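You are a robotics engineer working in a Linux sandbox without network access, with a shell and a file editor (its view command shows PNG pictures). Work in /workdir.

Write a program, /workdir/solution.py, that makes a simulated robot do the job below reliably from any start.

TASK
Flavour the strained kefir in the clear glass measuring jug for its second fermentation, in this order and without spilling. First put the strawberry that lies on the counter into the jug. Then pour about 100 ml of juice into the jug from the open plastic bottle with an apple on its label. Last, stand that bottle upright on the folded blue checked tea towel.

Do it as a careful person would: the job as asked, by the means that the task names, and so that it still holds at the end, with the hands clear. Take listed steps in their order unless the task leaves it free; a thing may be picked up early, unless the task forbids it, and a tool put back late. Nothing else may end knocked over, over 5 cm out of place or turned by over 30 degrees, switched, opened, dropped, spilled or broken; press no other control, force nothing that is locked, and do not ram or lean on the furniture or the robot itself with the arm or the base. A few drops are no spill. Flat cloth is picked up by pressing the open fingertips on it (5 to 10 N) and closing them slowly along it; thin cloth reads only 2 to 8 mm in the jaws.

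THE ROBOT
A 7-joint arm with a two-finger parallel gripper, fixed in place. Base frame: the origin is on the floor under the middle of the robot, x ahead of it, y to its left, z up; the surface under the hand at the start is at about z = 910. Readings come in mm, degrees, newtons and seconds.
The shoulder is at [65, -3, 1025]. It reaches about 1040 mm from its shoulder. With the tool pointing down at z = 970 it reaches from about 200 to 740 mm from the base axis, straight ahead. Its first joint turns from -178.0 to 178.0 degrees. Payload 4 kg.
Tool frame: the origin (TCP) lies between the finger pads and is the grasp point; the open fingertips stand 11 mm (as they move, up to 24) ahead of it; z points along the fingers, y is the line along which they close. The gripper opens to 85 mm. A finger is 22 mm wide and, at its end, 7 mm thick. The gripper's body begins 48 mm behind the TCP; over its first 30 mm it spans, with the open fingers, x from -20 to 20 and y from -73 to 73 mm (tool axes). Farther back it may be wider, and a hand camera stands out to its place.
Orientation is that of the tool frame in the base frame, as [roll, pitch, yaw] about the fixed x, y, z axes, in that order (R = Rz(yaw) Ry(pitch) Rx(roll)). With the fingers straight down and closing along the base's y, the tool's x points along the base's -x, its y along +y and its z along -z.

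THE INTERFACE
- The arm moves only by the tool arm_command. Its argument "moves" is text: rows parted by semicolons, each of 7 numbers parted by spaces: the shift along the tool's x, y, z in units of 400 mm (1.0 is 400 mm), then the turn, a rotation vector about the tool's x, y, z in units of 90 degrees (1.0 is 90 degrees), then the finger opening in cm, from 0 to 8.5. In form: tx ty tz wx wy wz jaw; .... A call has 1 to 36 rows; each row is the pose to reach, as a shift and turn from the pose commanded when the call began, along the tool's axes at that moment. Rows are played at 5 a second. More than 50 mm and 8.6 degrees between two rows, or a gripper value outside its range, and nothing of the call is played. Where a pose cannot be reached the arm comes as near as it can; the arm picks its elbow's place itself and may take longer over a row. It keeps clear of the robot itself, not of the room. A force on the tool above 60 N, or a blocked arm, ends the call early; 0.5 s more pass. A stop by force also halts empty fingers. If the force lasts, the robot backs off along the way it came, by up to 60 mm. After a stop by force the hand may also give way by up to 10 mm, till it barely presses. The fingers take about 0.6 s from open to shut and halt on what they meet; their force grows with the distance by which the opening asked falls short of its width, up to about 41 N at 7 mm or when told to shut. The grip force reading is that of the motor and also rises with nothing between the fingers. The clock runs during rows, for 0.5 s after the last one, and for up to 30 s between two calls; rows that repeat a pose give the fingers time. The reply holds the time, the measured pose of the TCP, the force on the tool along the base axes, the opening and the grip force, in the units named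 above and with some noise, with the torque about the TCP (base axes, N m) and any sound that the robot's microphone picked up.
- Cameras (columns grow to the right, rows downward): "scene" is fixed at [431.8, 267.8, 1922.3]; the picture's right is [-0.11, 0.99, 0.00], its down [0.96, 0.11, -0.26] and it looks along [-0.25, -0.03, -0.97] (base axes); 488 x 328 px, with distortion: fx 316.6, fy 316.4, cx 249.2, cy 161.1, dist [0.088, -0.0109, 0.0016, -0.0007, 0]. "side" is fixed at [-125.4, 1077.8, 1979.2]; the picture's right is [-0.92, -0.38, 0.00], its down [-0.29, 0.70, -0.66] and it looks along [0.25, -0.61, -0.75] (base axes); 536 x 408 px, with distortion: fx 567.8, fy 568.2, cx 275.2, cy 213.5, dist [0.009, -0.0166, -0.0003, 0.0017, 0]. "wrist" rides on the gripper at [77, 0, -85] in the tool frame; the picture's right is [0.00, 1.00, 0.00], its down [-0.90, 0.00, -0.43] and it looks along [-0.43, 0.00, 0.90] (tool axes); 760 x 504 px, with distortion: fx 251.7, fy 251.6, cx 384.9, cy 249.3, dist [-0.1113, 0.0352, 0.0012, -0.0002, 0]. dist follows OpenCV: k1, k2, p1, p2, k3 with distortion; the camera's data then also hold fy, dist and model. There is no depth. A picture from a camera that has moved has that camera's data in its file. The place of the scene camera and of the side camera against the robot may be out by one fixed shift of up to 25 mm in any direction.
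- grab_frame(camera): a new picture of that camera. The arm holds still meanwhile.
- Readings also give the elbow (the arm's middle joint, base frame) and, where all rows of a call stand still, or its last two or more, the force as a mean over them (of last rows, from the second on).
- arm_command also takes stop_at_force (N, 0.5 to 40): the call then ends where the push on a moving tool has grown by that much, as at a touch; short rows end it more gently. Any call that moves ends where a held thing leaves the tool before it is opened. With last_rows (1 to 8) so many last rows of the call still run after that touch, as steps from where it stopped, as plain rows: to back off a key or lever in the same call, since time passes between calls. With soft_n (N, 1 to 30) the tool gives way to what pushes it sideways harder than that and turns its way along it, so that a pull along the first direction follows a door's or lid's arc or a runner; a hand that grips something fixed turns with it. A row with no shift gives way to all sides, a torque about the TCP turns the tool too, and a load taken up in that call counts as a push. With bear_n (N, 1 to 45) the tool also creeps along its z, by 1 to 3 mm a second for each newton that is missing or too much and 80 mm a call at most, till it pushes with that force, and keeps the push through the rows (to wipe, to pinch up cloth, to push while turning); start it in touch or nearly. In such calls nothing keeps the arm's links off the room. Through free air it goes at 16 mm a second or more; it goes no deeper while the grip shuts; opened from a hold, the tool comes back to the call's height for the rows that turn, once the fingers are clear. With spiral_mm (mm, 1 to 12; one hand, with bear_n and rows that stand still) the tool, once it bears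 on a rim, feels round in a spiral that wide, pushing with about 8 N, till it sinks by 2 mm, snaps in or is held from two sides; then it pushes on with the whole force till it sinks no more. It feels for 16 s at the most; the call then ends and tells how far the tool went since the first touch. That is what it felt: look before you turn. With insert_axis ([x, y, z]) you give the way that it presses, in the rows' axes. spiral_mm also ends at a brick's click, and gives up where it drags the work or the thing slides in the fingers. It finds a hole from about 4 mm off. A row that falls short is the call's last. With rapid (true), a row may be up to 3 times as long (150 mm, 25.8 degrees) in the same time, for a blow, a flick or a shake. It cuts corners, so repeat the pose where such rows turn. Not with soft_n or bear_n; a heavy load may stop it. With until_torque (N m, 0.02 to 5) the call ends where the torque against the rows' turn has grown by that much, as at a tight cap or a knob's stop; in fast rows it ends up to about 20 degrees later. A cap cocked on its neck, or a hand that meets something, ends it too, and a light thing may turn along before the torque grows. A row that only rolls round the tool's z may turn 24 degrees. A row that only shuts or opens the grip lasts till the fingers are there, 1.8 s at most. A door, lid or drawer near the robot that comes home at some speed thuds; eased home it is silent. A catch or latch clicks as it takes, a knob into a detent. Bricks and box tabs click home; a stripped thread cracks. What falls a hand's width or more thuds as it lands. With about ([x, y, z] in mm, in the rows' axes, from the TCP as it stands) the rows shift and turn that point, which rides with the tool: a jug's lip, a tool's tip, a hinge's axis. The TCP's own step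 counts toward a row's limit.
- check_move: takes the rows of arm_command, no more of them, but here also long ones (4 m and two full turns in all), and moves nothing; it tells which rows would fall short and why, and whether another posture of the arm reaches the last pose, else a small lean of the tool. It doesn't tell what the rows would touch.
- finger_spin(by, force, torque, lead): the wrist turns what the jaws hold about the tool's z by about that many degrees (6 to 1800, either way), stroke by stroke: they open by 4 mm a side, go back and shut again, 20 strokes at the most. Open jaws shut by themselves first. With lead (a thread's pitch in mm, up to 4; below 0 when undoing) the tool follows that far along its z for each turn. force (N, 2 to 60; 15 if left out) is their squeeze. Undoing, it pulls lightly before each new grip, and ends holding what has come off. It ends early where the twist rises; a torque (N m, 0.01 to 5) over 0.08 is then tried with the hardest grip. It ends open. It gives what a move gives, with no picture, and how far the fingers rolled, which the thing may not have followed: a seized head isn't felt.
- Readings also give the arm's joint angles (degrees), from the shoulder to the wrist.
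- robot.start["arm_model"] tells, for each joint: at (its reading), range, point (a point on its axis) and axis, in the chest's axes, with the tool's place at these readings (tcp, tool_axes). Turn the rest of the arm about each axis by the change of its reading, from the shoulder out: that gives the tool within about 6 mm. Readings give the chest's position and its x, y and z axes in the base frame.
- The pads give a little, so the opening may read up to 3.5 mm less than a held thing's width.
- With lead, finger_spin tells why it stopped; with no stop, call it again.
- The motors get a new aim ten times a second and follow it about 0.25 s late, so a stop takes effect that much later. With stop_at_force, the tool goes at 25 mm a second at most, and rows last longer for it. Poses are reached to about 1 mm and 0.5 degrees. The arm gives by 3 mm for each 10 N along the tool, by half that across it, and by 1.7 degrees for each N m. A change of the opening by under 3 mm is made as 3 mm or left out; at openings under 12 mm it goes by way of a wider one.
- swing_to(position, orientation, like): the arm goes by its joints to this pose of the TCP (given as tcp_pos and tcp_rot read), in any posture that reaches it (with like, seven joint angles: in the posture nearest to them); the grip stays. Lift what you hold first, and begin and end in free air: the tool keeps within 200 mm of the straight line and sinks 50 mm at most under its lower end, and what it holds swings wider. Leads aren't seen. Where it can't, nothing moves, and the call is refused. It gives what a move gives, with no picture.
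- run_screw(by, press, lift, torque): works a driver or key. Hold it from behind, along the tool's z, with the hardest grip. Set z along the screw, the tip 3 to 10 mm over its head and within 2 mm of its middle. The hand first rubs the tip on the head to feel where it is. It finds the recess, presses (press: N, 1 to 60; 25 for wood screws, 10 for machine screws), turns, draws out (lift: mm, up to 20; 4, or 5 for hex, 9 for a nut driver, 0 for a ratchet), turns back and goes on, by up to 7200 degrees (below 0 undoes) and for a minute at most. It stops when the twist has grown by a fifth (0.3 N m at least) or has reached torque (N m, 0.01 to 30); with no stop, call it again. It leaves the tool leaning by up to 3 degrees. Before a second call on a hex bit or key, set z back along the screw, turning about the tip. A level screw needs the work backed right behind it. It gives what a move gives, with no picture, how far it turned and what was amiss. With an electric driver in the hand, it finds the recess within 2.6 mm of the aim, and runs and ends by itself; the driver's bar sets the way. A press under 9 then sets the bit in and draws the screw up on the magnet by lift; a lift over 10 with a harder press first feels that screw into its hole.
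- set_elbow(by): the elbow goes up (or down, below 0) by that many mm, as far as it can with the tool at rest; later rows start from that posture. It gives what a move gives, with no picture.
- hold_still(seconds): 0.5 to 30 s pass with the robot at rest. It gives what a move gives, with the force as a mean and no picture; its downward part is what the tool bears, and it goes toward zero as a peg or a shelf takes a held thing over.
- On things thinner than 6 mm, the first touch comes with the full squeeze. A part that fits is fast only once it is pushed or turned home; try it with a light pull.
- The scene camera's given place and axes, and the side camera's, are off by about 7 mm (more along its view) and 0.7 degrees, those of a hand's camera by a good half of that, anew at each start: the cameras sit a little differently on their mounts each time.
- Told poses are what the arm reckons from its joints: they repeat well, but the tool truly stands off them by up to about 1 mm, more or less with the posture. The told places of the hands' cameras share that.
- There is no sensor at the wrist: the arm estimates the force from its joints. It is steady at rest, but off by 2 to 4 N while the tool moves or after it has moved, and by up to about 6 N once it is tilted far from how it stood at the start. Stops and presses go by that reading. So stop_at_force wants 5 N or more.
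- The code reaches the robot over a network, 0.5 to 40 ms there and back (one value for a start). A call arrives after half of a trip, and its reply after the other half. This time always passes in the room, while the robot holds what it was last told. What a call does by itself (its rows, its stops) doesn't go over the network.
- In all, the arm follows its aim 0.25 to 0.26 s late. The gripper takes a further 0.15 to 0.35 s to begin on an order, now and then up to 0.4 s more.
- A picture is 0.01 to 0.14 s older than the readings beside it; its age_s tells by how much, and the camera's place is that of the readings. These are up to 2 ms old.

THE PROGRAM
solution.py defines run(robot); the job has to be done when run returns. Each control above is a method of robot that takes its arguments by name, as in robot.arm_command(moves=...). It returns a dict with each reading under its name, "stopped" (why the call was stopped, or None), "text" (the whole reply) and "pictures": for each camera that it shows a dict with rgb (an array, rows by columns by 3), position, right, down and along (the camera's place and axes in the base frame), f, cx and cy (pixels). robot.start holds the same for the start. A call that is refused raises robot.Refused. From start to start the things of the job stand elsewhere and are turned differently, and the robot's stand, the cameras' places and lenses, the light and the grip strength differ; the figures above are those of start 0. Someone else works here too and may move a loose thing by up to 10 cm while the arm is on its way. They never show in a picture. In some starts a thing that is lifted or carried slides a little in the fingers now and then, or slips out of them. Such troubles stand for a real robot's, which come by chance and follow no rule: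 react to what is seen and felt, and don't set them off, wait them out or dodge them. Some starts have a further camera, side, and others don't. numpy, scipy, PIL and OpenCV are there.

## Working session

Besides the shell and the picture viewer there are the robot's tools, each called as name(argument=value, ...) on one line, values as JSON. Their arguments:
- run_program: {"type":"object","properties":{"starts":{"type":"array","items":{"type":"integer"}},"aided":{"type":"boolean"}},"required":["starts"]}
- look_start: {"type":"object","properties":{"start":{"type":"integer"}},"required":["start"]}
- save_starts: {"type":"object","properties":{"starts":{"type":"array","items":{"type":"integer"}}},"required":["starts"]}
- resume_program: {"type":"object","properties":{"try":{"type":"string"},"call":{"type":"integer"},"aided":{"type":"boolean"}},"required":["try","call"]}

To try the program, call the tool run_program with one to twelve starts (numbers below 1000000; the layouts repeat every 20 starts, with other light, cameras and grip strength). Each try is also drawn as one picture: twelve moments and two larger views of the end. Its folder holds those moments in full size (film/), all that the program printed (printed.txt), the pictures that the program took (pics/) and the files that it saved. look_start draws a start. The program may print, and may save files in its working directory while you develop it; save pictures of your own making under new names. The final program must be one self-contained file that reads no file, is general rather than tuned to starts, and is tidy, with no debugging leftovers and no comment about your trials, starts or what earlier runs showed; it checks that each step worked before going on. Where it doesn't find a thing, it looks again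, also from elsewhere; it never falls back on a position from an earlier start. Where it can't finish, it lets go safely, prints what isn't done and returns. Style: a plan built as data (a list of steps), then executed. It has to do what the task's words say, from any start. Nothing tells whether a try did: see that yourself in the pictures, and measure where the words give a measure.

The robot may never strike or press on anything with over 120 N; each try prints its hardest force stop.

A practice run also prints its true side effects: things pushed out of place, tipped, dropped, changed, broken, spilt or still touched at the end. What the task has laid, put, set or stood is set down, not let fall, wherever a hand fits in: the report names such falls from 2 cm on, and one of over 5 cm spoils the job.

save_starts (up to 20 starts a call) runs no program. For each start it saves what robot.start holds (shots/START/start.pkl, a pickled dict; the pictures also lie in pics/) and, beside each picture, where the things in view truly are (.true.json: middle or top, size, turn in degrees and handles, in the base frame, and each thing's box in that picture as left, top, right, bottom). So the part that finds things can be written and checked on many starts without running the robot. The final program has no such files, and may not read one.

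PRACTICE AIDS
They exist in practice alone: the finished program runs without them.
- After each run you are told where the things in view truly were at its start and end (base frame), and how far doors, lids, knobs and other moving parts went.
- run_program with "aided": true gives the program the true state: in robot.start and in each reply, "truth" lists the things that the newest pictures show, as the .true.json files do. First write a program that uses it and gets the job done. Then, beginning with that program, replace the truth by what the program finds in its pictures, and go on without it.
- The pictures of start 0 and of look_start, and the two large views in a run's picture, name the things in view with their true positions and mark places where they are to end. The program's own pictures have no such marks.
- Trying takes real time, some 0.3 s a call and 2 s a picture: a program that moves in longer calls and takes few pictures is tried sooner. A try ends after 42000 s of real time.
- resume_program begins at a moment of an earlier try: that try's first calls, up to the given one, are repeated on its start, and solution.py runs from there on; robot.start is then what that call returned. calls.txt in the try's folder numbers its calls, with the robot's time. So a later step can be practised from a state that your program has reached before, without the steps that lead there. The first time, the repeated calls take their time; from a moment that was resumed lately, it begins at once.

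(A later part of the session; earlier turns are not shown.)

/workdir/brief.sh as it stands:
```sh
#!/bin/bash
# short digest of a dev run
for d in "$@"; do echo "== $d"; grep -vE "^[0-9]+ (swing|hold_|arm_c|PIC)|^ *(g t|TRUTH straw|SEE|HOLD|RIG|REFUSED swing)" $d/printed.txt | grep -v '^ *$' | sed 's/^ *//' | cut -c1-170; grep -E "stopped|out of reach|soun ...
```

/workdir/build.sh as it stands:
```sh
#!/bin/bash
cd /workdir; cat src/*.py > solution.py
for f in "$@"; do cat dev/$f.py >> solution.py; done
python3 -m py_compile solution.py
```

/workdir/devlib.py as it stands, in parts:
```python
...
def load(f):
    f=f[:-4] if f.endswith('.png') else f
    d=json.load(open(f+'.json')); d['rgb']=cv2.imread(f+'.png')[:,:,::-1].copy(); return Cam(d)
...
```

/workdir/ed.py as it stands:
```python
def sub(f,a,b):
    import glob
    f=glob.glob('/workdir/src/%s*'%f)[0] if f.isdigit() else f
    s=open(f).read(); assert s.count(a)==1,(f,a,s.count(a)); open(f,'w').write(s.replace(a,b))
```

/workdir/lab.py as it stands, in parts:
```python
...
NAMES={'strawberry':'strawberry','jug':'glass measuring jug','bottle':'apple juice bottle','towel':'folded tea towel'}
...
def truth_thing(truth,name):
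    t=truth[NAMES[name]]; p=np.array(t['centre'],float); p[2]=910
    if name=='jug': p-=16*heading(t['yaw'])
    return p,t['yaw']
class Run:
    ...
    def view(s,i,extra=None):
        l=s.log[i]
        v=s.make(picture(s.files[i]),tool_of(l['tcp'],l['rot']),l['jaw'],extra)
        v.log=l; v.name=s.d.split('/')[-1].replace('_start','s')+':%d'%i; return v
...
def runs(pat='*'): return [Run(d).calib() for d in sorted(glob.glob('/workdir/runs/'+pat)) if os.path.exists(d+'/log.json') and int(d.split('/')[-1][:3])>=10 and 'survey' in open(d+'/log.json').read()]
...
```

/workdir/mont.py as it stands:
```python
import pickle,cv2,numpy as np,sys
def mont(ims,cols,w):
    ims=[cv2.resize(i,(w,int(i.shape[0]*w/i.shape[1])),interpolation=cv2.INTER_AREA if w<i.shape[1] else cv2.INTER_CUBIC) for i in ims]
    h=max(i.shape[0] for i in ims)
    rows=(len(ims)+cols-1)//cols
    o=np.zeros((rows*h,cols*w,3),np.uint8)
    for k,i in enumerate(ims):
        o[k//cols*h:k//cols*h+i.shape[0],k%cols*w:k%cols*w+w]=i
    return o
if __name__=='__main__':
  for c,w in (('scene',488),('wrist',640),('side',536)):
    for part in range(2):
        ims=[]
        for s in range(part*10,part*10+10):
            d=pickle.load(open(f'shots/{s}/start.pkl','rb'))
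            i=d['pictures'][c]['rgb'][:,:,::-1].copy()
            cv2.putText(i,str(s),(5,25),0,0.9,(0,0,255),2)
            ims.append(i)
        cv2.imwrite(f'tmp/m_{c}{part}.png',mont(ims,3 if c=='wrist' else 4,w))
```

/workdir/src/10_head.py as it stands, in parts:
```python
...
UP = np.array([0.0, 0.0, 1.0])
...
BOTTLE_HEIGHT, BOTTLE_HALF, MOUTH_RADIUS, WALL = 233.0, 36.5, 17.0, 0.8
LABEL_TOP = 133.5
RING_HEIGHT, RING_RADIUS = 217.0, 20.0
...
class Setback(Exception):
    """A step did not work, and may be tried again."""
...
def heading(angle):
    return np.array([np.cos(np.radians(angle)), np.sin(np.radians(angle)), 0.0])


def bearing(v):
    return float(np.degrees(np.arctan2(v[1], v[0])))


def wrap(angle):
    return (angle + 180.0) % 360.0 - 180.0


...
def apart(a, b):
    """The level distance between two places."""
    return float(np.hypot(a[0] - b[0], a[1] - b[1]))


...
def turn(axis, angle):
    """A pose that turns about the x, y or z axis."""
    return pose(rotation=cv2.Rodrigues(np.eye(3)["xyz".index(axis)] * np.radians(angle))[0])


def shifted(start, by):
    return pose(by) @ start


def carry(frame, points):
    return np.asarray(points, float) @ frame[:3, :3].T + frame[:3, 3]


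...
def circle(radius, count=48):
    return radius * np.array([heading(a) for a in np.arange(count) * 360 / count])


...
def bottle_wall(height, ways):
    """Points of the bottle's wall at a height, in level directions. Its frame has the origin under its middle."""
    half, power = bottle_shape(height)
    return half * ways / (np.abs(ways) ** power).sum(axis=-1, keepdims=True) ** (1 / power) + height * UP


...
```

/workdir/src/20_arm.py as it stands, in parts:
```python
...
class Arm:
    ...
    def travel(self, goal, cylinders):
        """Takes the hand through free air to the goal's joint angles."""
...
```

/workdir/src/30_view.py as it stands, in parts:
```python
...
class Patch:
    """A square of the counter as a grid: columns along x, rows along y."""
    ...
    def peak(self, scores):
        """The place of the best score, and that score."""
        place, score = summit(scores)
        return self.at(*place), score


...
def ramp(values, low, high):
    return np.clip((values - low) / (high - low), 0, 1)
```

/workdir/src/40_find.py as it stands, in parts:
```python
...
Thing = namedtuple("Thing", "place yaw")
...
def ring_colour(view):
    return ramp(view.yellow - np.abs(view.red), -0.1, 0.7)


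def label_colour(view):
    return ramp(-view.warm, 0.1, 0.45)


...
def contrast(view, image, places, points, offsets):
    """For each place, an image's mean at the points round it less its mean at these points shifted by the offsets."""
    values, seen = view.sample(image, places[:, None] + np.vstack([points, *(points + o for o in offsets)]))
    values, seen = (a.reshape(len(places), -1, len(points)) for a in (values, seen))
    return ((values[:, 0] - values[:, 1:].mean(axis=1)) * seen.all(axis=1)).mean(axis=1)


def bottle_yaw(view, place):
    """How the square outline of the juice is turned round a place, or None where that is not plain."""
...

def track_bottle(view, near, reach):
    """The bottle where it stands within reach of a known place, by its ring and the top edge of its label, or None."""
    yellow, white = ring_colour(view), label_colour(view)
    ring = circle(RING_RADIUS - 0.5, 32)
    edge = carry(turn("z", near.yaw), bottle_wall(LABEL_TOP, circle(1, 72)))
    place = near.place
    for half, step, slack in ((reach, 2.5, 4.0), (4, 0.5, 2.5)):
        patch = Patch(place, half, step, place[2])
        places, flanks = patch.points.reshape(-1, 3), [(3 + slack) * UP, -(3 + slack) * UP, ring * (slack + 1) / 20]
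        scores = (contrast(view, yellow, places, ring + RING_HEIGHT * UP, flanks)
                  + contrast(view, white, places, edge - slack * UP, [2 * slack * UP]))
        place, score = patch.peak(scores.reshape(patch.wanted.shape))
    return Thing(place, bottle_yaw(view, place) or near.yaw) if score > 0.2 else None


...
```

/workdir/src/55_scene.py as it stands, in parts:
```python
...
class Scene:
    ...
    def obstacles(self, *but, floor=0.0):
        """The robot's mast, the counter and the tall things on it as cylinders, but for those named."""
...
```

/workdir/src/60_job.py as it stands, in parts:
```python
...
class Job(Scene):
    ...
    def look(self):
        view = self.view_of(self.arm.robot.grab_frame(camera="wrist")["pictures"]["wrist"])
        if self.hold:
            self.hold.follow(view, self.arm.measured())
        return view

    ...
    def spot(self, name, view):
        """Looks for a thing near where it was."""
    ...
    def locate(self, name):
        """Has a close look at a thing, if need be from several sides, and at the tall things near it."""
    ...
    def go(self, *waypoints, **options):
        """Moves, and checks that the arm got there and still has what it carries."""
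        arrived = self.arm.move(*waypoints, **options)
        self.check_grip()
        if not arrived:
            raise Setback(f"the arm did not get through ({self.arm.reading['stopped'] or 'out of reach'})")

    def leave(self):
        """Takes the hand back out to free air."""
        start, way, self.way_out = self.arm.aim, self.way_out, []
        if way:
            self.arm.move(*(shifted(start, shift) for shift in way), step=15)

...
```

```bash
cd /workdir && cp -r src src_bak2 && python3 - <<'E'
from ed import sub
sub('10','LABEL_TOP = 133.5','LABEL_BOTTOM, LABEL_TOP = 33.5, 133.5')
sub('40','''def track_bottle(view, near, reach):
    """The bottle where it stands within reach of a known place, by its ring and the top edge of its label, or None."""
    yellow, white = ring_colour(view), label_colour(view)
    ring = circle(RING_RADIUS - 0.5, 32)
    edge = carry(turn("z", near.yaw), bottle_wall(LABEL_TOP, circle(1, 72)))
    place = near.place
    for half, step, slack in ((reach, 2.5, 4.0), (4, 0.5, 2.5)):
        patch = Patch(place, half, step, place[2])
        places, flanks = patch.points.reshape(-1, 3), [(3 + slack) * UP, -(3 + slack) * UP, ring * (slack + 1) / 20]
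        scores = (contrast(view, yellow, places, ring + RING_HEIGHT * UP, flanks)
                  + contrast(view, white, places, edge - slack * UP, [2 * slack * UP]))
        place, score = patch.peak(scores.reshape(patch.wanted.shape))
    return Thing(place, bottle_yaw(view, place) or near.yaw) if score > 0.2 else None
''','''def label_outline(wall, camera):
    """Points on the sides and the foot of the label as a camera sees it, and the ways out of it from there."""
    sight = np.angle(((wall - camera) @ [1, 1j, 0]) / (-camera @ [1, 1j, 0]))
    across = heading(bearing(camera) - 90)
    front = wall[np.argsort(np.linalg.norm(wall - camera, axis=1))[:24:2]] + LABEL_BOTTOM * UP
    sides = [wall[end] + height * UP for end in (np.argmax(sight), np.argmin(sight))
             for height in np.linspace(LABEL_BOTTOM + 10, LABEL_TOP - 5, 12)]
    return np.vstack([sides, front]), np.repeat([across, -across, -2 * UP], 12, axis=0)


def track_bottle(view, near, reach):
    """The bottle where it stands within reach of a known place, by its ring and the outline of its label, or None."""
    yellow, white = ring_colour(view), label_colour(view)
    ring = circle(RING_RADIUS - 0.5, 32)
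    wall = carry(turn("z", near.yaw), bottle_wall(0, circle(1, 72)))
    place = near.place
    for half, step, slack in ((reach, 2.5, 4.0), (4, 0.5, 2.5)):
        patch = Patch(place, half, step, place[2])
        places, flanks = patch.points.reshape(-1, 3), [(3 + slack) * UP, -(3 + slack) * UP, ring * (slack + 1) / 20]
        outline, outward = label_outline(wall, view.place - place)
        scores = (contrast(view, yellow, places, ring + RING_HEIGHT * UP, flanks)
                  + contrast(view, white, places, wall + (LABEL_TOP - slack) * UP, [2 * slack * UP])
                  + W * contrast(view, white, places, outline - slack * outward, [2 * slack * outward]))
        place, score = patch.peak(scores.reshape(patch.wanted.shape))
    global SCORE; SCORE = score
    return Thing(place, bottle_yaw(view, place) or near.yaw) if score > 0.2 else None
''')
E
cat > tmp/t11.py <<'E'
import sys; sys.path.insert(0,'/workdir')
import lab
from lab import *
rng=np.random.default_rng(0)
rows=[]
for r in runs('0[12]*'):
    for i,l in enumerate(r.log):
        if l.get('held') is None and l.get('carried')!='bottle' and l['who'][0]!='survey' and l['jaw']>20 and (i<16 or len(r.log)<30):
            v=r.view(i); p,yaw=truth_thing(l['truth'],'bottle'); p[2]=l['truth'][NAMES['bottle']]['centre'][2]-116.5
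            if l['truth'][NAMES['bottle']]['tilt']>5: continue
            row=dict(name=v.name,who=l['who'][0],jaw=l['jaw'],cam=v.place-p)
            a=rng.uniform(0,360); 
            for W in (0,0.6,1.0):
                lab.W=W
                f=track_bottle(v,Thing(p+(7,-6,0),yaw+1080.5),110); s=lab.SCORE
                g=track_bottle(v,Thing(p+80*heading(a),yaw+1080+25),110); sg=lab.SCORE
                h=track_bottle(v,Thing(p+210*heading(a),yaw+1080),110); sh=lab.SCORE
                row[W]=(apart(f.place,p) if f else -1,s,None if not f or f.yaw==yaw+1080.5 else round((f.yaw-yaw+45)%90-45),apart(g.place,p) if g else -1,sg,sh)
            rows.append(row)
pickle.dump(rows,open('tmp/rows.pkl','wb'))
E
time python3 tmp/t11.py; cat > tmp/t12.py <<'E'
import pickle,numpy as np
np.set_printoptions(precision=2,suppress=True,linewidth=200)
rows=pickle.load(open('tmp/rows.pkl','rb'))
for W in (0,0.6,1.0):
    print('W',W)
    for grp,sel in (('bottle',[r for r in rows if r['jaw']>80]),('other',[r for r in rows if r['jaw']<80])):
        a=np.array([[x if x is not None else 0 for x in r[W]] for r in sel],float)
        ok=a[:,0]>=0
        print(grp,len(a),'none',(~ok).sum(),'err',np.quantile(a[ok,0],[.5,.9,.97,1]),'score',np.quantile(a[ok,1],[0,.03,.1,.5]),'moved err',np.quantile(a[a[:,3]>=0,3],[.5,.9,.97,1]),np.quantile(a[a[:,3]>=0,4],[0,.03,.1,.5]),'false',np.quantile(a[:,5],[.5,.9,.97,1]))
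    for r in rows:
        if r[W][0]>5 or r[W][3]>8 or (r[W][0]<0 and r['jaw']>80) or abs(r[W][2] or 0)>8: print('   ',r['name'],r['who'],r['jaw'],r['cam'].round(),np.array([x or 0 for x in r[W]]))
E
python3 tmp/t12.py
```

```text
W 0
bottle 148 none 2 err [ 1.87  3.01  3.81 75.69] score [0.2  0.24 0.41 0.64] moved err [1.87 3.61 4.16 5.77] [0.24 0.32 0.37 0.52] false [0.13 0.26 0.33 0.59]
other 208 none 150 err [  1.16   3.73  85.21 105.66] score [0.2  0.21 0.22 0.48] moved err [  3.     5.52   6.03 104.39] [0.21 0.21 0.22 0.28] false [0.02 0.15 0.17 0.28]
    014s16:14 take_bottle 60.0 [-47. -31. 195.] [105.66   0.22  17.    -1.     0.19   0.21]
    014s8:12 approach 85.0 [-173.  -37.  198.] [  3.73   0.8  -12.     3.39   0.68   0.19]
    023s11:21 stand_bottle 85.0 [-21. -93. 396.] [-1.    0.2   0.    2.32  0.24  0.05]
    026s13:12 approach 85.0 [ -72. -152.  197.] [ 5.43  0.54 -6.    4.18  0.48  0.2 ]
    026s13:13 approach 85.0 [ -52. -114.  188.] [ 46.96   0.22 -16.    -1.     0.2    0.03]
    026s15:11 approach 85.0 [   1. -122.  300.] [ 2.06  0.55 -9.    1.88  0.52  0.2 ]
    026s19:21 stand_bottle 85.0 [  6. -39. 411.] [-1.    0.06  0.   -1.    0.06  0.11]
    026s28:12 approach 85.0 [-158.  -47.  192.] [75.69  0.23  0.   -1.    0.18  0.17]
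    026s28:15 approach 85.0 [-157.  -50.  192.] [75.1   0.23  0.   -1.    0.18  0.2 ]
    026s29:5 approach 56.0 [ 64. -77. 231.] [ 97.98   0.28   0.   104.39   0.21   0.08]
    026s29:6 approach 56.0 [ 64. -77. 182.] [79.99  0.2   0.   -1.    0.09  0.  ]
W 0.6
bottle 148 none 8 err [ 1.85  2.95  3.43 57.15] score [0.24 0.4  0.46 0.86] moved err [  2.36   4.58  45.15 209.37] [0.21 0.29 0.36 0.63] false [0.13 0.28 0.34 0.59]
other 208 none 130 err [  1.55   4.66  10.59 105.49] score [0.2  0.21 0.25 0.59] moved err [  2.96   6.45 173.46 203.79] [0.2  0.2  0.23 0.37] false [0.06 0.17 0.22 0.29]
    014s1:22 stand_bottle 85.0 [ 38. -88. 381.] [-1.    0.14  0.   40.68  0.21  0.08]
    014s16:14 take_bottle 60.0 [-47. -31. 195.] [105.49   0.2   16.   171.4    0.23   0.22]
    014s16:22 stand_bottle 85.0 [ 48. -79. 373.] [53.56  0.24  0.   43.94  0.29  0.23]
    014s8:12 approach 85.0 [-173.  -37.  198.] [  2.55   1.09 -11.     2.66   0.93   0.25]
    014s8:22 stand_bottle 85.0 [  10. -123.  383.] [57.15  0.42  0.   -1.    0.19  0.15]
    021s16:21 stand_bottle 85.0 [ 48. -76. 372.] [-1.    0.12  0.   43.97  0.31  0.16]
    023s11:21 stand_bottle 85.0 [-21. -93. 396.] [-1.    0.11  0.   -1.    0.12  0.09]
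    023s12:21 stand_bottle 85.0 [ 61. -95. 385.] [  1.75   0.32   0.   183.29   0.27   0.23]
    023s3:25 stand_bottle 85.0 [ 96. -54. 384.] [-1.    0.16  0.   -1.    0.13  0.1 ]
    023s4:7 approach 28.3 [-86. 307. 271.] [ -1.     0.02   0.   197.2    0.24   0.19]
    023s4:9 put_berry 35.3 [-82. 311. 271.] [ -1.    -0.02   0.   203.79   0.23   0.19]
    023s4:21 stand_bottle 85.0 [ 51. -77. 373.] [-1.    0.13  0.   -1.    0.19  0.09]
    023s5:21 stand_bottle 85.0 [ 48. -97. 377.] [53.59  0.4  -2.   -1.    0.14  0.07]
    026s12:7 approach 28.3 [-189.  525.  278.] [8.22 0.25 0.   7.96 0.2  0.05]
    026s12:9 put_berry 35.3 [-185.  531.  278.] [11.66  0.21  0.   -1.    0.18  0.02]
    026s12:21 stand_bottle 85.0 [ 60. -93. 370.] [  0.91   0.44   0.   177.08   0.29   0.24]
    026s13:7 approach 28.3 [-223.  368.  281.] [5.64 0.42 0.   3.89 0.48 0.06]
    026s13:8 approach 28.3 [-216.  380.  227.] [6.28 0.25 0.   4.17 0.23 0.07]
    026s13:9 put_berry 35.3 [-220.  372.  282.] [6.38 0.44 0.   3.05 0.51 0.06]
    026s15:11 approach 85.0 [   1. -122.  300.] [  1.81   0.69  -9.   209.37   0.49   0.38]
    026s15:21 stand_bottle 85.0 [ 19. -98. 372.] [ 1.85  0.41  0.   45.39  0.25  0.13]
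    026s17:21 stand_bottle 85.0 [ 11. -89. 397.] [-1.    0.12  0.   45.94  0.28  0.13]
    026s19:21 stand_bottle 85.0 [  6. -39. 411.] [-1.    0.03  0.   -1.    0.16  0.1 ]
    026s29:5 approach 56.0 [ 64. -77. 231.] [ 97.96   0.3    0.   104.38   0.23   0.04]
    026s29:13 approach 85.0 [-67. -74. 205.] [ 0.95  0.88 -1.    8.37  0.47  0.3 ]
    026s29:21 stand_bottle 85.0 [ 11. -87. 371.] [-1.    0.14  0.   -1.    0.1   0.18]
W 1.0
bottle 148 none 7 err [  1.96   3.4   57.14 111.73] score [0.22 0.26 0.42 0.98] moved err [  2.7   43.93  78.91 209.54] [0.2  0.24 0.36 0.69] false [0.16 0.35 0.42 0.58]
other 208 none 108 err [  1.82   6.08  22.73 124.8 ] score [0.21 0.23 0.26 0.6 ] moved err [  3.02  11.05 135.85 200.91] [0.2  0.21 0.23 0.39] false [0.07 0.26 0.34 0.39]
    010s16:25 stand_bottle 85.0 [  75. -121.  321.] [73.    0.41  0.   66.7   0.37  0.19]
    010s8:6 pick_berry 56 [110.   8. 185.] [-1.    0.04  0.   85.    0.22  0.03]
    011s1:5 approach 56.0 [ 72. 237. 219.] [6.77 0.23 0.   5.13 0.21 0.08]
    011s1:7 approach 30.0 [-138.  348.  276.] [5.61 0.28 0.   2.14 0.3  0.04]
    011s1:9 put_berry 37.0 [-141.  350.  276.] [5.33 0.27 0.   2.1  0.28 0.09]
    014s1:5 approach 56.0 [ 73. 236. 218.] [6.47 0.23 0.   4.11 0.2  0.12]
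    014s1:7 approach 30.0 [-139.  348.  275.] [6.06 0.26 0.   1.31 0.29 0.06]
    014s1:9 put_berry 37.0 [-142.  350.  276.] [5.76 0.27 0.   1.88 0.28 0.09]
    014s1:22 stand_bottle 85.0 [ 38. -88. 381.] [55.06  0.23 -1.   40.88  0.34  0.15]
    014s16:14 take_bottle 60.0 [-47. -31. 195.] [ -1.     0.19   0.   173.5    0.26   0.23]
    014s16:22 stand_bottle 85.0 [ 48. -79. 373.] [53.54  0.39  0.   43.88  0.42  0.24]
    014s8:12 approach 85.0 [-173.  -37.  198.] [  2.38   1.3  -11.     2.74   1.1    0.34]
    014s8:22 stand_bottle 85.0 [  10. -123.  383.] [57.16  0.67  0.   39.73  0.38  0.23]
    014s9:11 approach 56.0 [ 40. -75. 210.] [ -1.     0.17   0.   111.79   0.23   0.03]
    014s9:14 approach 56.0 [ 43. -76. 211.] [108.3    0.22   0.    -1.     0.01   0.1 ]
    021s16:21 stand_bottle 85.0 [ 48. -76. 372.] [50.18  0.22  0.   43.98  0.44  0.27]
    022s2:7 approach 85.0 [-57.  62. 255.] [111.73   0.22   0.     4.04   0.36   0.04]
    023s10:4 locate 56.0 [ -63. -133.  269.] [ 1.63  0.86 -1.    8.72  0.26  0.06]
    023s10:6 approach 56.0 [  60. -187.  143.] [108.56   0.21   0.   106.05   0.2    0.19]
    023s11:5 approach 56.0 [166.  59. 211.] [124.8    0.23   0.    -1.     0.09   0.04]
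    023s11:21 stand_bottle 85.0 [-21. -93. 396.] [-1.    0.15  0.   79.07  0.24  0.11]
    023s12:21 stand_bottle 85.0 [ 61. -95. 385.] [ -1.     0.1    0.   183.29   0.27   0.17]
    023s3:25 stand_bottle 85.0 [ 96. -54. 384.] [59.57  0.26  4.   52.57  0.21  0.13]
    023s4:7 approach 28.3 [-86. 307. 271.] [ -1.     0.03   0.   197.02   0.32   0.25]
    023s4:9 put_berry 35.3 [-82. 311. 271.] [ -1.    -0.03   0.   200.91   0.32   0.27]
    023s4:21 stand_bottle 85.0 [ 51. -77. 373.] [-1.    0.2   0.   34.95  0.25  0.09]
    023s5:21 stand_bottle 85.0 [ 48. -97. 377.] [53.56  0.65 -2.   78.61  0.2   0.1 ]
    023s6:21 stand_bottle 85.0 [  49. -104.  371.] [59.03  0.28  0.   48.    0.24  0.05]
    023s7:21 stand_bottle 85.0 [ 59. -86. 377.] [-1.    0.05  0.   76.23  0.27  0.04]
    026s10:21 stand_bottle 85.0 [  57. -103.  381.] [ 0.97  0.41  2.   68.91  0.28  0.21]
    026s12:5 approach 56.0 [-251.  344.  208.] [10.65  0.3   0.   10.05  0.24  0.03]
    026s12:7 approach 28.3 [-189.  525.  278.] [8.17 0.34 0.   8.02 0.26 0.08]
    026s12:9 put_berry 35.3 [-185.  531.  278.] [11.42  0.28  0.   13.38  0.24  0.04]
    026s12:21 stand_bottle 85.0 [ 60. -93. 370.] [-1.    0.15  0.   -1.    0.19  0.22]
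    026s13:8 approach 28.3 [-216.  380.  227.] [6.28 0.41 0.   4.17 0.39 0.12]
    026s13:13 approach 85.0 [ -52. -114.  188.] [ 1.75  0.76 -6.    9.37  0.24  0.02]
    026s14:5 approach 56.0 [-92. -32. 211.] [20.08  0.22  0.   -1.    0.1   0.09]
    026s15:11 approach 85.0 [   1. -122.  300.] [  1.71   0.77  -9.   209.54   0.69   0.55]
    026s15:13 approach 85.0 [  3. -92. 233.] [  2.33   0.56   0.   202.22   0.35   0.35]
    026s15:21 stand_bottle 85.0 [ 19. -98. 372.] [57.05  0.38  0.   45.07  0.37  0.21]
    026s17:21 stand_bottle 85.0 [ 11. -89. 397.] [-1.    0.18  0.   63.27  0.43  0.15]
    026s18:21 stand_bottle 85.0 [  47. -102.  374.] [52.35  0.47  0.    1.24  0.26  0.18]
    026s19:4 locate 56.0 [-128.  169.  264.] [ 1.57  0.89  0.   17.86  0.22  0.04]
    026s19:21 stand_bottle 85.0 [  6. -39. 411.] [-1.    0.03  0.   65.84  0.25  0.11]
    026s19:22 locate 85.0 [ -41. -159.  338.] [  2.17   0.62  -1.   162.4    0.42   0.29]
    026s29:5 approach 56.0 [ 64. -77. 231.] [  0.53   0.43  -1.   104.39   0.24   0.06]
    026s29:13 approach 85.0 [-67. -74. 205.] [ 1.05  1.07 -1.    8.42  0.63  0.29]
    026s29:21 stand_bottle 85.0 [ 11. -87. 371.] [49.44  0.22  6.   -1.    0.17  0.29]
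real	8m24.066s
user	7m51.860s
sys	1m34.413s
```

```bash
cd /workdir && grep -n "W \*\|global SCORE" src/40_find.py && python3 - <<'E'
from ed import sub
sub('40','''    """The bottle where it stands within reach of a known place, by its ring and the outline of its label, or None."""
    yellow, white = ring_colour(view), label_colour(view)
''','''    """The bottle where it stands within reach of a known place, or None.

    It is told by its ring and the top edge of its label, and from low down by the label's whole outline.
    Its turn only shows from above.
    """
    yellow, white = ring_colour(view), label_colour(view)
    low = 1 - ramp(view.place[2] - near.place[2], BOTTLE_HEIGHT, BOTTLE_HEIGHT + 70)
''')
sub('40','+ W * contrast(','+ 0.7 * low * contrast(')
sub('40','''    return Thing(place, bottle_yaw(view, place) or near.yaw) if score > 0.2 else None''','''    yaw = bottle_yaw(view, place) if low < 0.7 else None
    return Thing(place, yaw or near.yaw) if score > 0.22 + 0.2 * low else None''')
sub('60','''        Where the thing is out of sight, it looks from elsewhere; if it is still there, the next approach goes on.
        """
        planned, fold = self.things[name], 4 if name == "bottle" else 2
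        self.arm.travel(choice.joints, self.obstacles())
        for count, goal in enumerate(choice.poses):
            thing = self.things[name]
            if apart(thing.place, planned.place) > 12 or abs(wrap(fold * (thing.yaw - planned.yaw))) > fold * 20:
                raise Setback(f"the {name} has been moved")
            self.go(shifted(goal, thing.place - planned.place), step=12, angle=4)
            self.way_out = [earlier[:3, 3] - goal[:3, 3] for earlier in choice.poses[:count]][::-1]
            if goal is not choice.poses[-1] and not self.spot(name, self.look()) and self.hidden != name:
                self.leave()
                self.locate(name)
                self.hidden = name if apart(self.things[name].place, planned.place) < 12 else None
                raise Setback(f"the {name} was out of sight")
''','''        Where the thing does not show at its place, it looks from elsewhere. If the thing has not moved after all,
        the next approach does without that look.
        """
        planned = self.things[name]
        self.arm.travel(choice.joints, self.obstacles())
        for count, goal in enumerate(choice.poses):
            self.go(shifted(goal, self.things[name].place - planned.place), step=12, angle=4)
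            self.way_out = [earlier[:3, 3] - goal[:3, 3] for earlier in choice.poses[:count]][::-1]
            if goal is choice.poses[-1] or (name, count) in self.blind_spots:
                continue
            if not (self.spot(name, self.look()) and self.stays(name, planned)):
                self.things[name] = planned
                self.leave()
                self.locate(name)
                if self.stays(name, planned):
                    self.blind_spots.add((name, count))
                raise Setback(f"the {name} did not show at its place")

    def stays(self, name, before):
        """Whether a thing still stands as it did."""
        thing, fold = self.things[name], 4 if name == "bottle" else 2
        return apart(thing.place, before.place) < 12 and abs(wrap(fold * (thing.yaw - before.yaw))) < fold * 20
''')
sub('60','self.way_out, self.hidden = [], None','self.way_out, self.blind_spots = [], set()')
E
sed -i 's/for W in (0,0.6,1.0):/for W in (0,):/' tmp/t11.py tmp/t12.py; time python3 tmp/t11.py; python3 tmp/t12.py
```

```text
152:                  + W * contrast(view, white, places, outline - slack * outward, [2 * slack * outward]))
154:    global SCORE; SCORE = score
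W 0
bottle 148 none 4 err [1.82 2.94 3.3  4.73] score [0.24 0.32 0.45 0.71] moved err [1.87 3.7  5.01 8.41] [0.24 0.32 0.39 0.57] false [0.13 0.27 0.32 0.59]
other 208 none 156 err [1.17 2.15 3.87 4.79] score [0.34 0.36 0.43 0.58] moved err [2.88 4.77 5.42 5.81] [0.22 0.22 0.23 0.4 ] false [0.04 0.16 0.21 0.28]
    010s16:12 view_from 85.0 [-89. 135. 296.] [-1.    0.23  0.   -1.    0.12  0.02]
    010s8:12 view_from 85.0 [ 20. 292. 300.] [-1.    0.21  0.   -1.    0.17  0.01]
    023s11:21 stand_bottle 85.0 [-21. -93. 396.] [-1.    0.2   0.    2.32  0.24  0.05]
    026s15:11 approach 85.0 [   1. -122.  300.] [ 2.07  0.56 -9.    1.87  0.53  0.2 ]
    026s19:21 stand_bottle 85.0 [  6. -39. 411.] [-1.    0.06  0.   -1.    0.06  0.11]
    026s29:13 approach 85.0 [-67. -74. 205.] [0.98 0.93 0.   8.41 0.51 0.2 ]
real	3m6.981s
user	3m18.112s
sys	0m32.709s
```

```bash
cd /workdir && python3 - <<'E'
import json,glob,numpy as np
for f in sorted(glob.glob('runs/*/log.json')):
    try: L=json.load(open(f))
    except Exception: continue
    first={}; out={}
    for i,l in enumerate(L):
        tr=l.get('truth') or {}
        if not isinstance(tr,dict): continue
        for k,t in tr.items():
            if 'centre' not in t: continue
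            c=np.array(t['centre'])
            if k in first and np.linalg.norm(c-first[k])>4 and k not in out and k not in('strawberry','apple juice bottle'): out[k]=(i,(c-first[k]).round().tolist())
            first.setdefault(k,c)
    if out: print(f,out)
E
ls runs | tail -30; ls runs/026_start13
```

```text
runs/011_start1/log.json {'glass measuring jug': (26, [-20.0, -64.0, 0.0])}
runs/014_start8/log.json {'glass bottle': (5, [45.0, -105.0, 0.0]), 'white jar lid': (19, [-10.0, 690.0, 155.0])}
runs/026_start14/log.json {'white jar lid': (18, [-495.0, 481.0, 155.0])}
runs/026_start28/log.json {'glass bottle': (5, [45.0, -105.0, 0.0])}
014_start9
015_start9
016_start1
017_start9
018_start1
019_start1
020_start1
021_start16
021_start2
022_start2
023_start10
023_start11
023_start12
023_start3
023_start4
023_start5
023_start6
023_start7
024_start3
025_start3
026_start10
026_start12
026_start13
026_start14
026_start15
026_start17
026_start18
026_start19
026_start28
026_start29
calls.txt
film
film.png
log.json
pics
printed.txt
rig.pkl
solution.py
```

```bash
cd /workdir && sed -i '/global SCORE/d' src/40_find.py && ./build.sh spy && timeout 500 python3 fake.py 0 13 2>&1 | tail -8
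```

```text
0 t=137 cpu=2.2 m=16 ml=107 straw 2(38) straw 9(78) jug 2(96) bottl 20(23) bottl 12(14) pour 6(7) down 15(11) bottl 0(6) down 16(11) Done: 99
13 t=131 cpu=2.5 m=17 ml=105 straw 1(34) straw 2(146) jug 4(69) bottl 12(27) bottl 6(18) pour 5(14) down 6(8) bottl 0(8) down 7(8) Done: 99
```

run_program(starts=[13,28,20,21,36,47,58,65], aided=true)

```text
start 13: the program ran to its end; ended at 197 s after 127 calls; force stops 0; side effects: none; picture: runs/027_start13/film.png
truly, at the start (base frame, mm): strawberry middle [606.0, -8.0, 925.0], turned 120.0 degrees; glass measuring jug middle [314.0, 517.0, 958.0], turned 166.0 degrees; apple juice bottle middle [575.0, 185.0, 1026.0], turned -115.0 degrees; folded tea towel middle [94.0, 633.0, 918.0], turned 152.0 degrees
truly, at the end (base frame, mm): strawberry middle [331.0, 540.0, 970.0], turned -102.0 degrees; glass measuring jug middle [314.0, 517.0, 958.0], turned 166.0 degrees; apple juice bottle middle [94.0, 631.0, 1043.0], turned -68.0 degrees; folded tea towel middle [94.0, 633.0, 918.0], turned 152.0 degrees; kitchen scale tare button middle [210.0, 776.0, 929.0], slid to -0.0 (shut 0.0, open 2.0); small glass bowl middle [361.0, 742.0, 939.0], turned -45.0 degrees
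truly, parts that move: right unit drawer slides from 0 (shut) to 475 (open) mm: 0 at the start, 0 to 0 on the way, 0 at the end; right middle cupboard door turns from 0 (shut) to 108 (open) degrees: 0 at the start, 0 to 0 on the way, 0 at the end; kitchen scale tare button slides from 0 (shut) to 2 (open) mm: -0 at the start, -0 to -0 on the way, -0 at the end; dial turns from 0 (shut) to 355 (open) degrees: 0 at the start, 0 to 0 on the way, 0 at the end; top left unit drawer slides from 0 (shut) to 475 (open) mm: 0 at the start, 0 to 0 on the way, 0 at the end; kettle switch turns from 0 (shut) to 14 (open) degrees: 0 at the start, 0 to 0 on the way, 0 at the end; second left unit drawer slides from 0 (shut) to 475 (open) mm: 0 at the start, 0 to 0 on the way, 0 at the end

start 28: the program ran to its end; ended at 158 s after 107 calls; force stops 0; side effects: none; picture: runs/027_start28/film.png
truly, at the start (base frame, mm): strawberry middle [542.0, -451.0, 925.0], turned 67.0 degrees; glass measuring jug middle [519.0, -142.0, 958.0], turned 72.0 degrees; apple juice bottle middle [448.0, -430.0, 1026.0], turned -77.0 degrees; folded tea towel middle [404.0, 314.0, 918.0], turned -128.0 degrees
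truly, at the end (base frame, mm): strawberry middle [503.0, -137.0, 959.0], turned 139.0 degrees; glass measuring jug middle [519.0, -142.0, 958.0], turned 72.0 degrees; apple juice bottle middle [408.0, 314.0, 1043.0], turned 3.0 degrees; folded tea towel middle [404.0, 314.0, 918.0], turned -128.0 degrees; kitchen scale tare button middle [597.0, 350.0, 929.0], slid to -0.0 (shut 0.0, open 2.0); small glass bowl middle [680.0, 220.0, 939.0], turned -90.0 degrees; kitchen scale middle [680.0, 410.0, 919.0], turned -87.0 degrees
truly, parts that move: kitchen scale tare button slides from 0 (shut) to 2 (open) mm: -0 at the start, -0 to -0 on the way, -0 at the end; dial turns from 0 (shut) to 355 (open) degrees: 0 at the start, 0 to 0 on the way, 0 at the end; top left unit drawer slides from 0 (shut) to 475 (open) mm: 0 at the start, 0 to 0 on the way, 0 at the end; kettle switch turns from 0 (shut) to 14 (open) degrees: 0 at the start, 0 to 0 on the way, 0 at the end; second left unit drawer slides from 0 (shut) to 475 (open) mm: 0 at the start, 0 to 0 on the way, 0 at the end

start 20: the program ran to its end; ended at 154 s after 102 calls; force stops 0; side effects: none; picture: runs/027_start20/film.png
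truly, at the start (base frame, mm): strawberry middle [398.0, 111.0, 925.0], turned -117.0 degrees; glass measuring jug middle [342.0, 380.0, 958.0], turned 7.0 degrees; apple juice bottle middle [478.0, 192.0, 1026.0], turned 70.0 degrees; folded tea towel middle [89.0, 550.0, 918.0], turned -1.0 degrees
truly, at the end (base frame, mm): strawberry middle [345.0, 362.0, 958.0], turned -101.0 degrees; glass measuring jug middle [342.0, 380.0, 958.0], turned 7.0 degrees; apple juice bottle middle [91.0, 548.0, 1043.0], turned 124.0 degrees; folded tea towel middle [89.0, 550.0, 918.0], turned -1.0 degrees; kitchen scale tare button middle [174.0, 741.0, 929.0], slid to -0.0 (shut 0.0, open 2.0); small glass bowl middle [325.0, 707.0, 939.0], turned -45.0 degrees; kitchen scale middle [191.0, 841.0, 919.0], turned -42.0 degrees
truly, parts that move: right middle cupboard door turns from 0 (shut) to 108 (open) degrees: 0 at the start, 0 to 0 on the way, 0 at the end; kitchen scale tare button slides from 0 (shut) to 2 (open) mm: -0 at the start, -0 to -0 on the way, -0 at the end; dial turns from 0 (shut) to 355 (open) degrees: 0 at the start, 0 to 0 on the way, 0 at the end; top left unit drawer slides from 0 (shut) to 475 (open) mm: 0 at the start, 0 to 0 on the way, 0 at the end

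start 21: the program ran to its end; ended at 204 s after 129 calls; force stops 0; side effects: none; picture: runs/027_start21/film.png
truly, at the start (base frame, mm): strawberry middle [600.0, 178.0, 925.0], turned 17.0 degrees; glass measuring jug middle [412.0, 259.0, 958.0], turned 77.0 degrees; apple juice bottle middle [604.0, -56.0, 1026.0], turned 8.0 degrees; folded tea towel middle [201.0, 540.0, 918.0], turned 85.0 degrees
truly, at the end (base frame, mm): strawberry middle [421.0, 216.0, 959.0], turned 28.0 degrees; glass measuring jug middle [412.0, 259.0, 958.0], turned 77.0 degrees; apple juice bottle middle [205.0, 538.0, 1043.0], turned 146.0 degrees; folded tea towel middle [201.0, 539.0, 918.0], turned 85.0 degrees; small glass bowl middle [325.0, 707.0, 939.0], turned -45.0 degrees; kitchen scale tare button middle [174.0, 741.0, 929.0], slid to -0.0 (shut 0.0, open 2.0); white plastic strainer middle [531.0, 663.0, 919.0], turned -45.0 degrees
truly, parts that move: right unit drawer slides from 0 (shut) to 475 (open) mm: 0 at the start, 0 to 0 on the way, 0 at the end; kitchen scale tare button slides from 0 (shut) to 2 (open) mm: -0 at the start, -0 to -0 on the way, -0 at the end; top left unit drawer slides from 0 (shut) to 475 (open) mm: 0 at the start, 0 to 0 on the way, 0 at the end; dial turns from 0 (shut) to 355 (open) degrees: 0 at the start, 0 to 0 on the way, 0 at the end

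start 36: the program ran to its end; ended at 120 s after 139 calls; force stops 0; side effects: none; picture: runs/027_start36/film.png
truly, at the start (base frame, mm): strawberry middle [316.0, 248.0, 925.0], turned -147.0 degrees; glass measuring jug middle [519.0, 298.0, 958.0], turned 44.0 degrees; apple juice bottle middle [561.0, 125.0, 1026.0], turned -62.0 degrees; folded tea towel middle [232.0, 359.0, 918.0], turned -32.0 degrees
truly, at the end (base frame, mm): strawberry middle [505.0, 296.0, 946.0], turned -141.0 degrees; glass measuring jug middle [519.0, 298.0, 958.0], turned 44.0 degrees; apple juice bottle middle [561.0, 125.0, 1026.0], turned -62.0 degrees; folded tea towel middle [232.0, 359.0, 918.0], turned -32.0 degrees; lid middle [778.0, 0.0, 917.0], turned -45.0 degrees
truly, parts that move: left middle cupboard door turns from 0 (shut) to 108 (open) degrees: 0 at the start, 0 to 0 on the way, 0 at the end

start 47: the program ran to its end; ended at 213 s after 133 calls; force stops 0; side effects: none; picture: runs/027_start47/film.png
truly, at the start (base frame, mm): strawberry middle [466.0, 84.0, 925.0], turned 24.0 degrees; glass measuring jug middle [431.0, 422.0, 958.0], turned 56.0 degrees; apple juice bottle middle [590.0, 1.0, 1026.0], turned -55.0 degrees; folded tea towel middle [113.0, 515.0, 918.0], turned -131.0 degrees
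truly, at the end (base frame, mm): strawberry middle [427.0, 437.0, 952.0], turned 92.0 degrees; glass measuring jug middle [431.0, 422.0, 958.0], turned 56.0 degrees; apple juice bottle middle [116.0, 509.0, 1043.0], turned 32.0 degrees; folded tea towel middle [113.0, 515.0, 918.0], turned -131.0 degrees; kitchen scale tare button middle [174.0, 741.0, 929.0], slid to -0.0 (shut 0.0, open 2.0); small glass bowl middle [325.0, 707.0, 939.0], turned -45.0 degrees
truly, parts that move: right middle cupboard door turns from 0 (shut) to 108 (open) degrees: 0 at the start, 0 to 0 on the way, 0 at the end; kitchen scale tare button slides from 0 (shut) to 2 (open) mm: -0 at the start, -0 to -0 on the way, -0 at the end; right unit drawer slides from 0 (shut) to 475 (open) mm: 0 at the start, 0 to 0 on the way, 0 at the end; top left unit drawer slides from 0 (shut) to 475 (open) mm: 0 at the start, 0 to 0 on the way, 0 at the end; dial turns from 0 (shut) to 355 (open) degrees: 0 at the start, 0 to 0 on the way, 0 at the end

start 58: the program ran to its end; ended at 149 s after 101 calls; force stops 0; side effects: none; picture: runs/027_start58/film.png
truly, at the start (base frame, mm): strawberry middle [701.0, 211.0, 925.0], turned 166.0 degrees; glass measuring jug middle [585.0, 367.0, 958.0], turned 142.0 degrees; apple juice bottle middle [735.0, -64.0, 1026.0], turned 159.0 degrees; folded tea towel middle [216.0, 485.0, 918.0], turned 80.0 degrees
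truly, at the end (base frame, mm): strawberry middle [617.0, 368.0, 962.0], turned -118.0 degrees; glass measuring jug middle [585.0, 367.0, 958.0], turned 142.0 degrees; apple juice bottle middle [218.0, 489.0, 1043.0], turned -65.0 degrees; folded tea towel middle [216.0, 485.0, 918.0], turned 80.0 degrees; small glass bowl middle [396.0, 707.0, 939.0], turned -45.0 degrees; kitchen scale tare button middle [245.0, 741.0, 929.0], slid to -0.0 (shut 0.0, open 2.0)
truly, parts that move: right unit drawer slides from 0 (shut) to 475 (open) mm: 0 at the start, 0 to 0 on the way, 0 at the end; kitchen scale tare button slides from 0 (shut) to 2 (open) mm: -0 at the start, -0 to -0 on the way, -0 at the end

start 65: the program ran to its end; ended at 155 s after 102 calls; force stops 0; side effects: none; picture: runs/027_start65/film.png
truly, at the start (base frame, mm): strawberry middle [498.0, 21.0, 925.0], turned -76.0 degrees; glass measuring jug middle [489.0, 225.0, 958.0], turned -110.0 degrees; apple juice bottle middle [637.0, -44.0, 1026.0], turned -77.0 degrees; folded tea towel middle [249.0, 352.0, 918.0], turned -16.0 degrees
truly, at the end (base frame, mm): strawberry middle [515.0, 222.0, 961.0], turned -37.0 degrees; glass measuring jug middle [489.0, 225.0, 958.0], turned -110.0 degrees; apple juice bottle middle [249.0, 351.0, 1043.0], turned 116.0 degrees; folded tea towel middle [249.0, 351.0, 918.0], turned -16.0 degrees
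truly, parts that move: right middle cupboard door turns from 0 (shut) to 108 (open) degrees: 0 at the start, 0 to 0 on the way, 0 at the end; right unit drawer slides from 0 (shut) to 475 (open) mm: 0 at the start, 0 to 0 on the way, 0 at the end; kitchen scale tare button slides from 0 (shut) to 2 (open) mm: -0 at the start, -0 to -0 on the way, -0 at the end
```

```bash
cd /workdir && ./brief.sh runs/027_*
```

```text
== runs/027_start13
GAUGE 100.7 first 652 tilt 79.3 Stance(azimuth=77.26875037070664, side=1)
GAUGE 167.9 first 551 tilt 81.6 Stance(azimuth=77.14041676839912, side=1)
Done: the strawberry and about 96 ml of juice are in the jug, and the bottle stands on the towel.
CPU 15.795684478
117 arm_c set_down/stand_bottle/_run_code t 175.6 [95.5, 628.2, 1029.4] F [0.9, -0.4, -2.1] w 66.8 22.9 stopped in row 15: the force on the tool chang
== runs/027_start20
GAUGE 99.4 first 522 tilt 83.5 Stance(azimuth=85.14233449435586, side=1)
Done: the strawberry and about 99 ml of juice are in the jug, and the bottle stands on the towel.
CPU 13.030004986
98 arm_c set_down/stand_bottle/_run_code t 147.7 [92.1, 546.6, 1015.5] F [1.3, -2.0, -7.6] w 65.9 31.5 stopped in row 15: the force on the tool change
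== runs/027_start21
Trying to pick up the bottle: the bottle has slid in the fingers.
GAUGE 99.1 first 564 tilt 82.1 Stance(azimuth=79.9529560308321, side=1)
Done: the strawberry and about 99 ml of juice are in the jug, and the bottle stands on the towel.
CPU 16.198295807999997
60 arm_c set_down/put_back/check_hold t 96.7 [594.0, -46.5, 1045.2] F [-2.6, -1.5, -1.7] w 68.8 16.9 stopped in row 15: the force on the tool changed 
124 arm_c set_down/stand_bottle/_run_code t 197.0 [205.8, 537.4, 1017.4] F [0.1, 0.1, -3.1] w 68.5 16.1 stopped in row 15: the force on the tool chang
== runs/027_start28
GAUGE 98.6 first 642 tilt 79.7 Stance(azimuth=10.786775044579148, side=1)
Done: the strawberry and about 99 ml of juice are in the jug, and the bottle stands on the towel.
CPU 13.441344637
103 arm_c set_down/stand_bottle/_run_code t 151.5 [409.4, 308.7, 1024.1] F [4.4, -3.6, -4.4] w 66.5 26.4 stopped in row 15: the force on the tool chan
== runs/027_start36
Trying to pick up the bottle: no free way for the arm.
Trying to pick up the bottle: no free way for the arm.
Trying to pick up the bottle: no free way for the arm.
Trying to pick up the bottle: no free way for the arm.
Trying to pick up the bottle: no free way for the arm.
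Trying to pick up the bottle: no free way for the arm.
Trying to pick up the bottle: no free way for the arm.
Trying to pick up the bottle: no free way for the arm.
Not done: pick up the bottle; pour the juice; stand the bottle on the towel.
CPU 15.033845468
== runs/027_start47
GAUGE 99.2 first 484 tilt 84.8 Stance(azimuth=18.26206365920281, side=-1)
Trying to pour the juice: the bottle has slid in the fingers.
Done: the strawberry and about 99 ml of juice are in the jug, and the bottle stands on the towel.
CPU 16.386435201
95 arm_c set_down/put_back/check_hold t 143.4 [585.7, 4.5, 1030.4] F [0.0, 1.8, -5.5] w 66.8 24.9 stopped in row 15: the force on the tool changed by 
128 arm_c set_down/stand_bottle/_run_code t 205.7 [117.5, 507.0, 1014.7] F [-2.4, -0.6, -3.7] w 66.8 25.1 stopped in row 15: the force on the tool cha
== runs/027_start58
GAUGE 98.9 first 564 tilt 82.2 Stance(azimuth=18.560912239240828, side=-1)
Done: the strawberry and about 99 ml of juice are in the jug, and the bottle stands on the towel.
CPU 14.008570540000001
96 arm_c set_down/stand_bottle/_run_code t 141.6 [219.6, 484.1, 1032.8] F [2.3, 0.6, -2.4] w 66.8 27.7 stopped in row 15: the force on the tool change
== runs/027_start65
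TRUTH apple juice bottle [637.0, -44.0, 1026.0] -> [635.0, -46.0, 1027.0] -78.0 0
GAUGE 101.9 first 519 tilt 83.7 Stance(azimuth=-16.067070479111674, side=-1)
Done: the strawberry and about 102 ml of juice are in the jug, and the bottle stands on the towel.
CPU 12.984680392
98 arm_c set_down/stand_bottle/_run_code t 147.6 [252.4, 343.7, 1015.1] F [-1.0, -2.3, -2.8] w 66.7 28.3 stopped in row 15: the force on the tool chan
```

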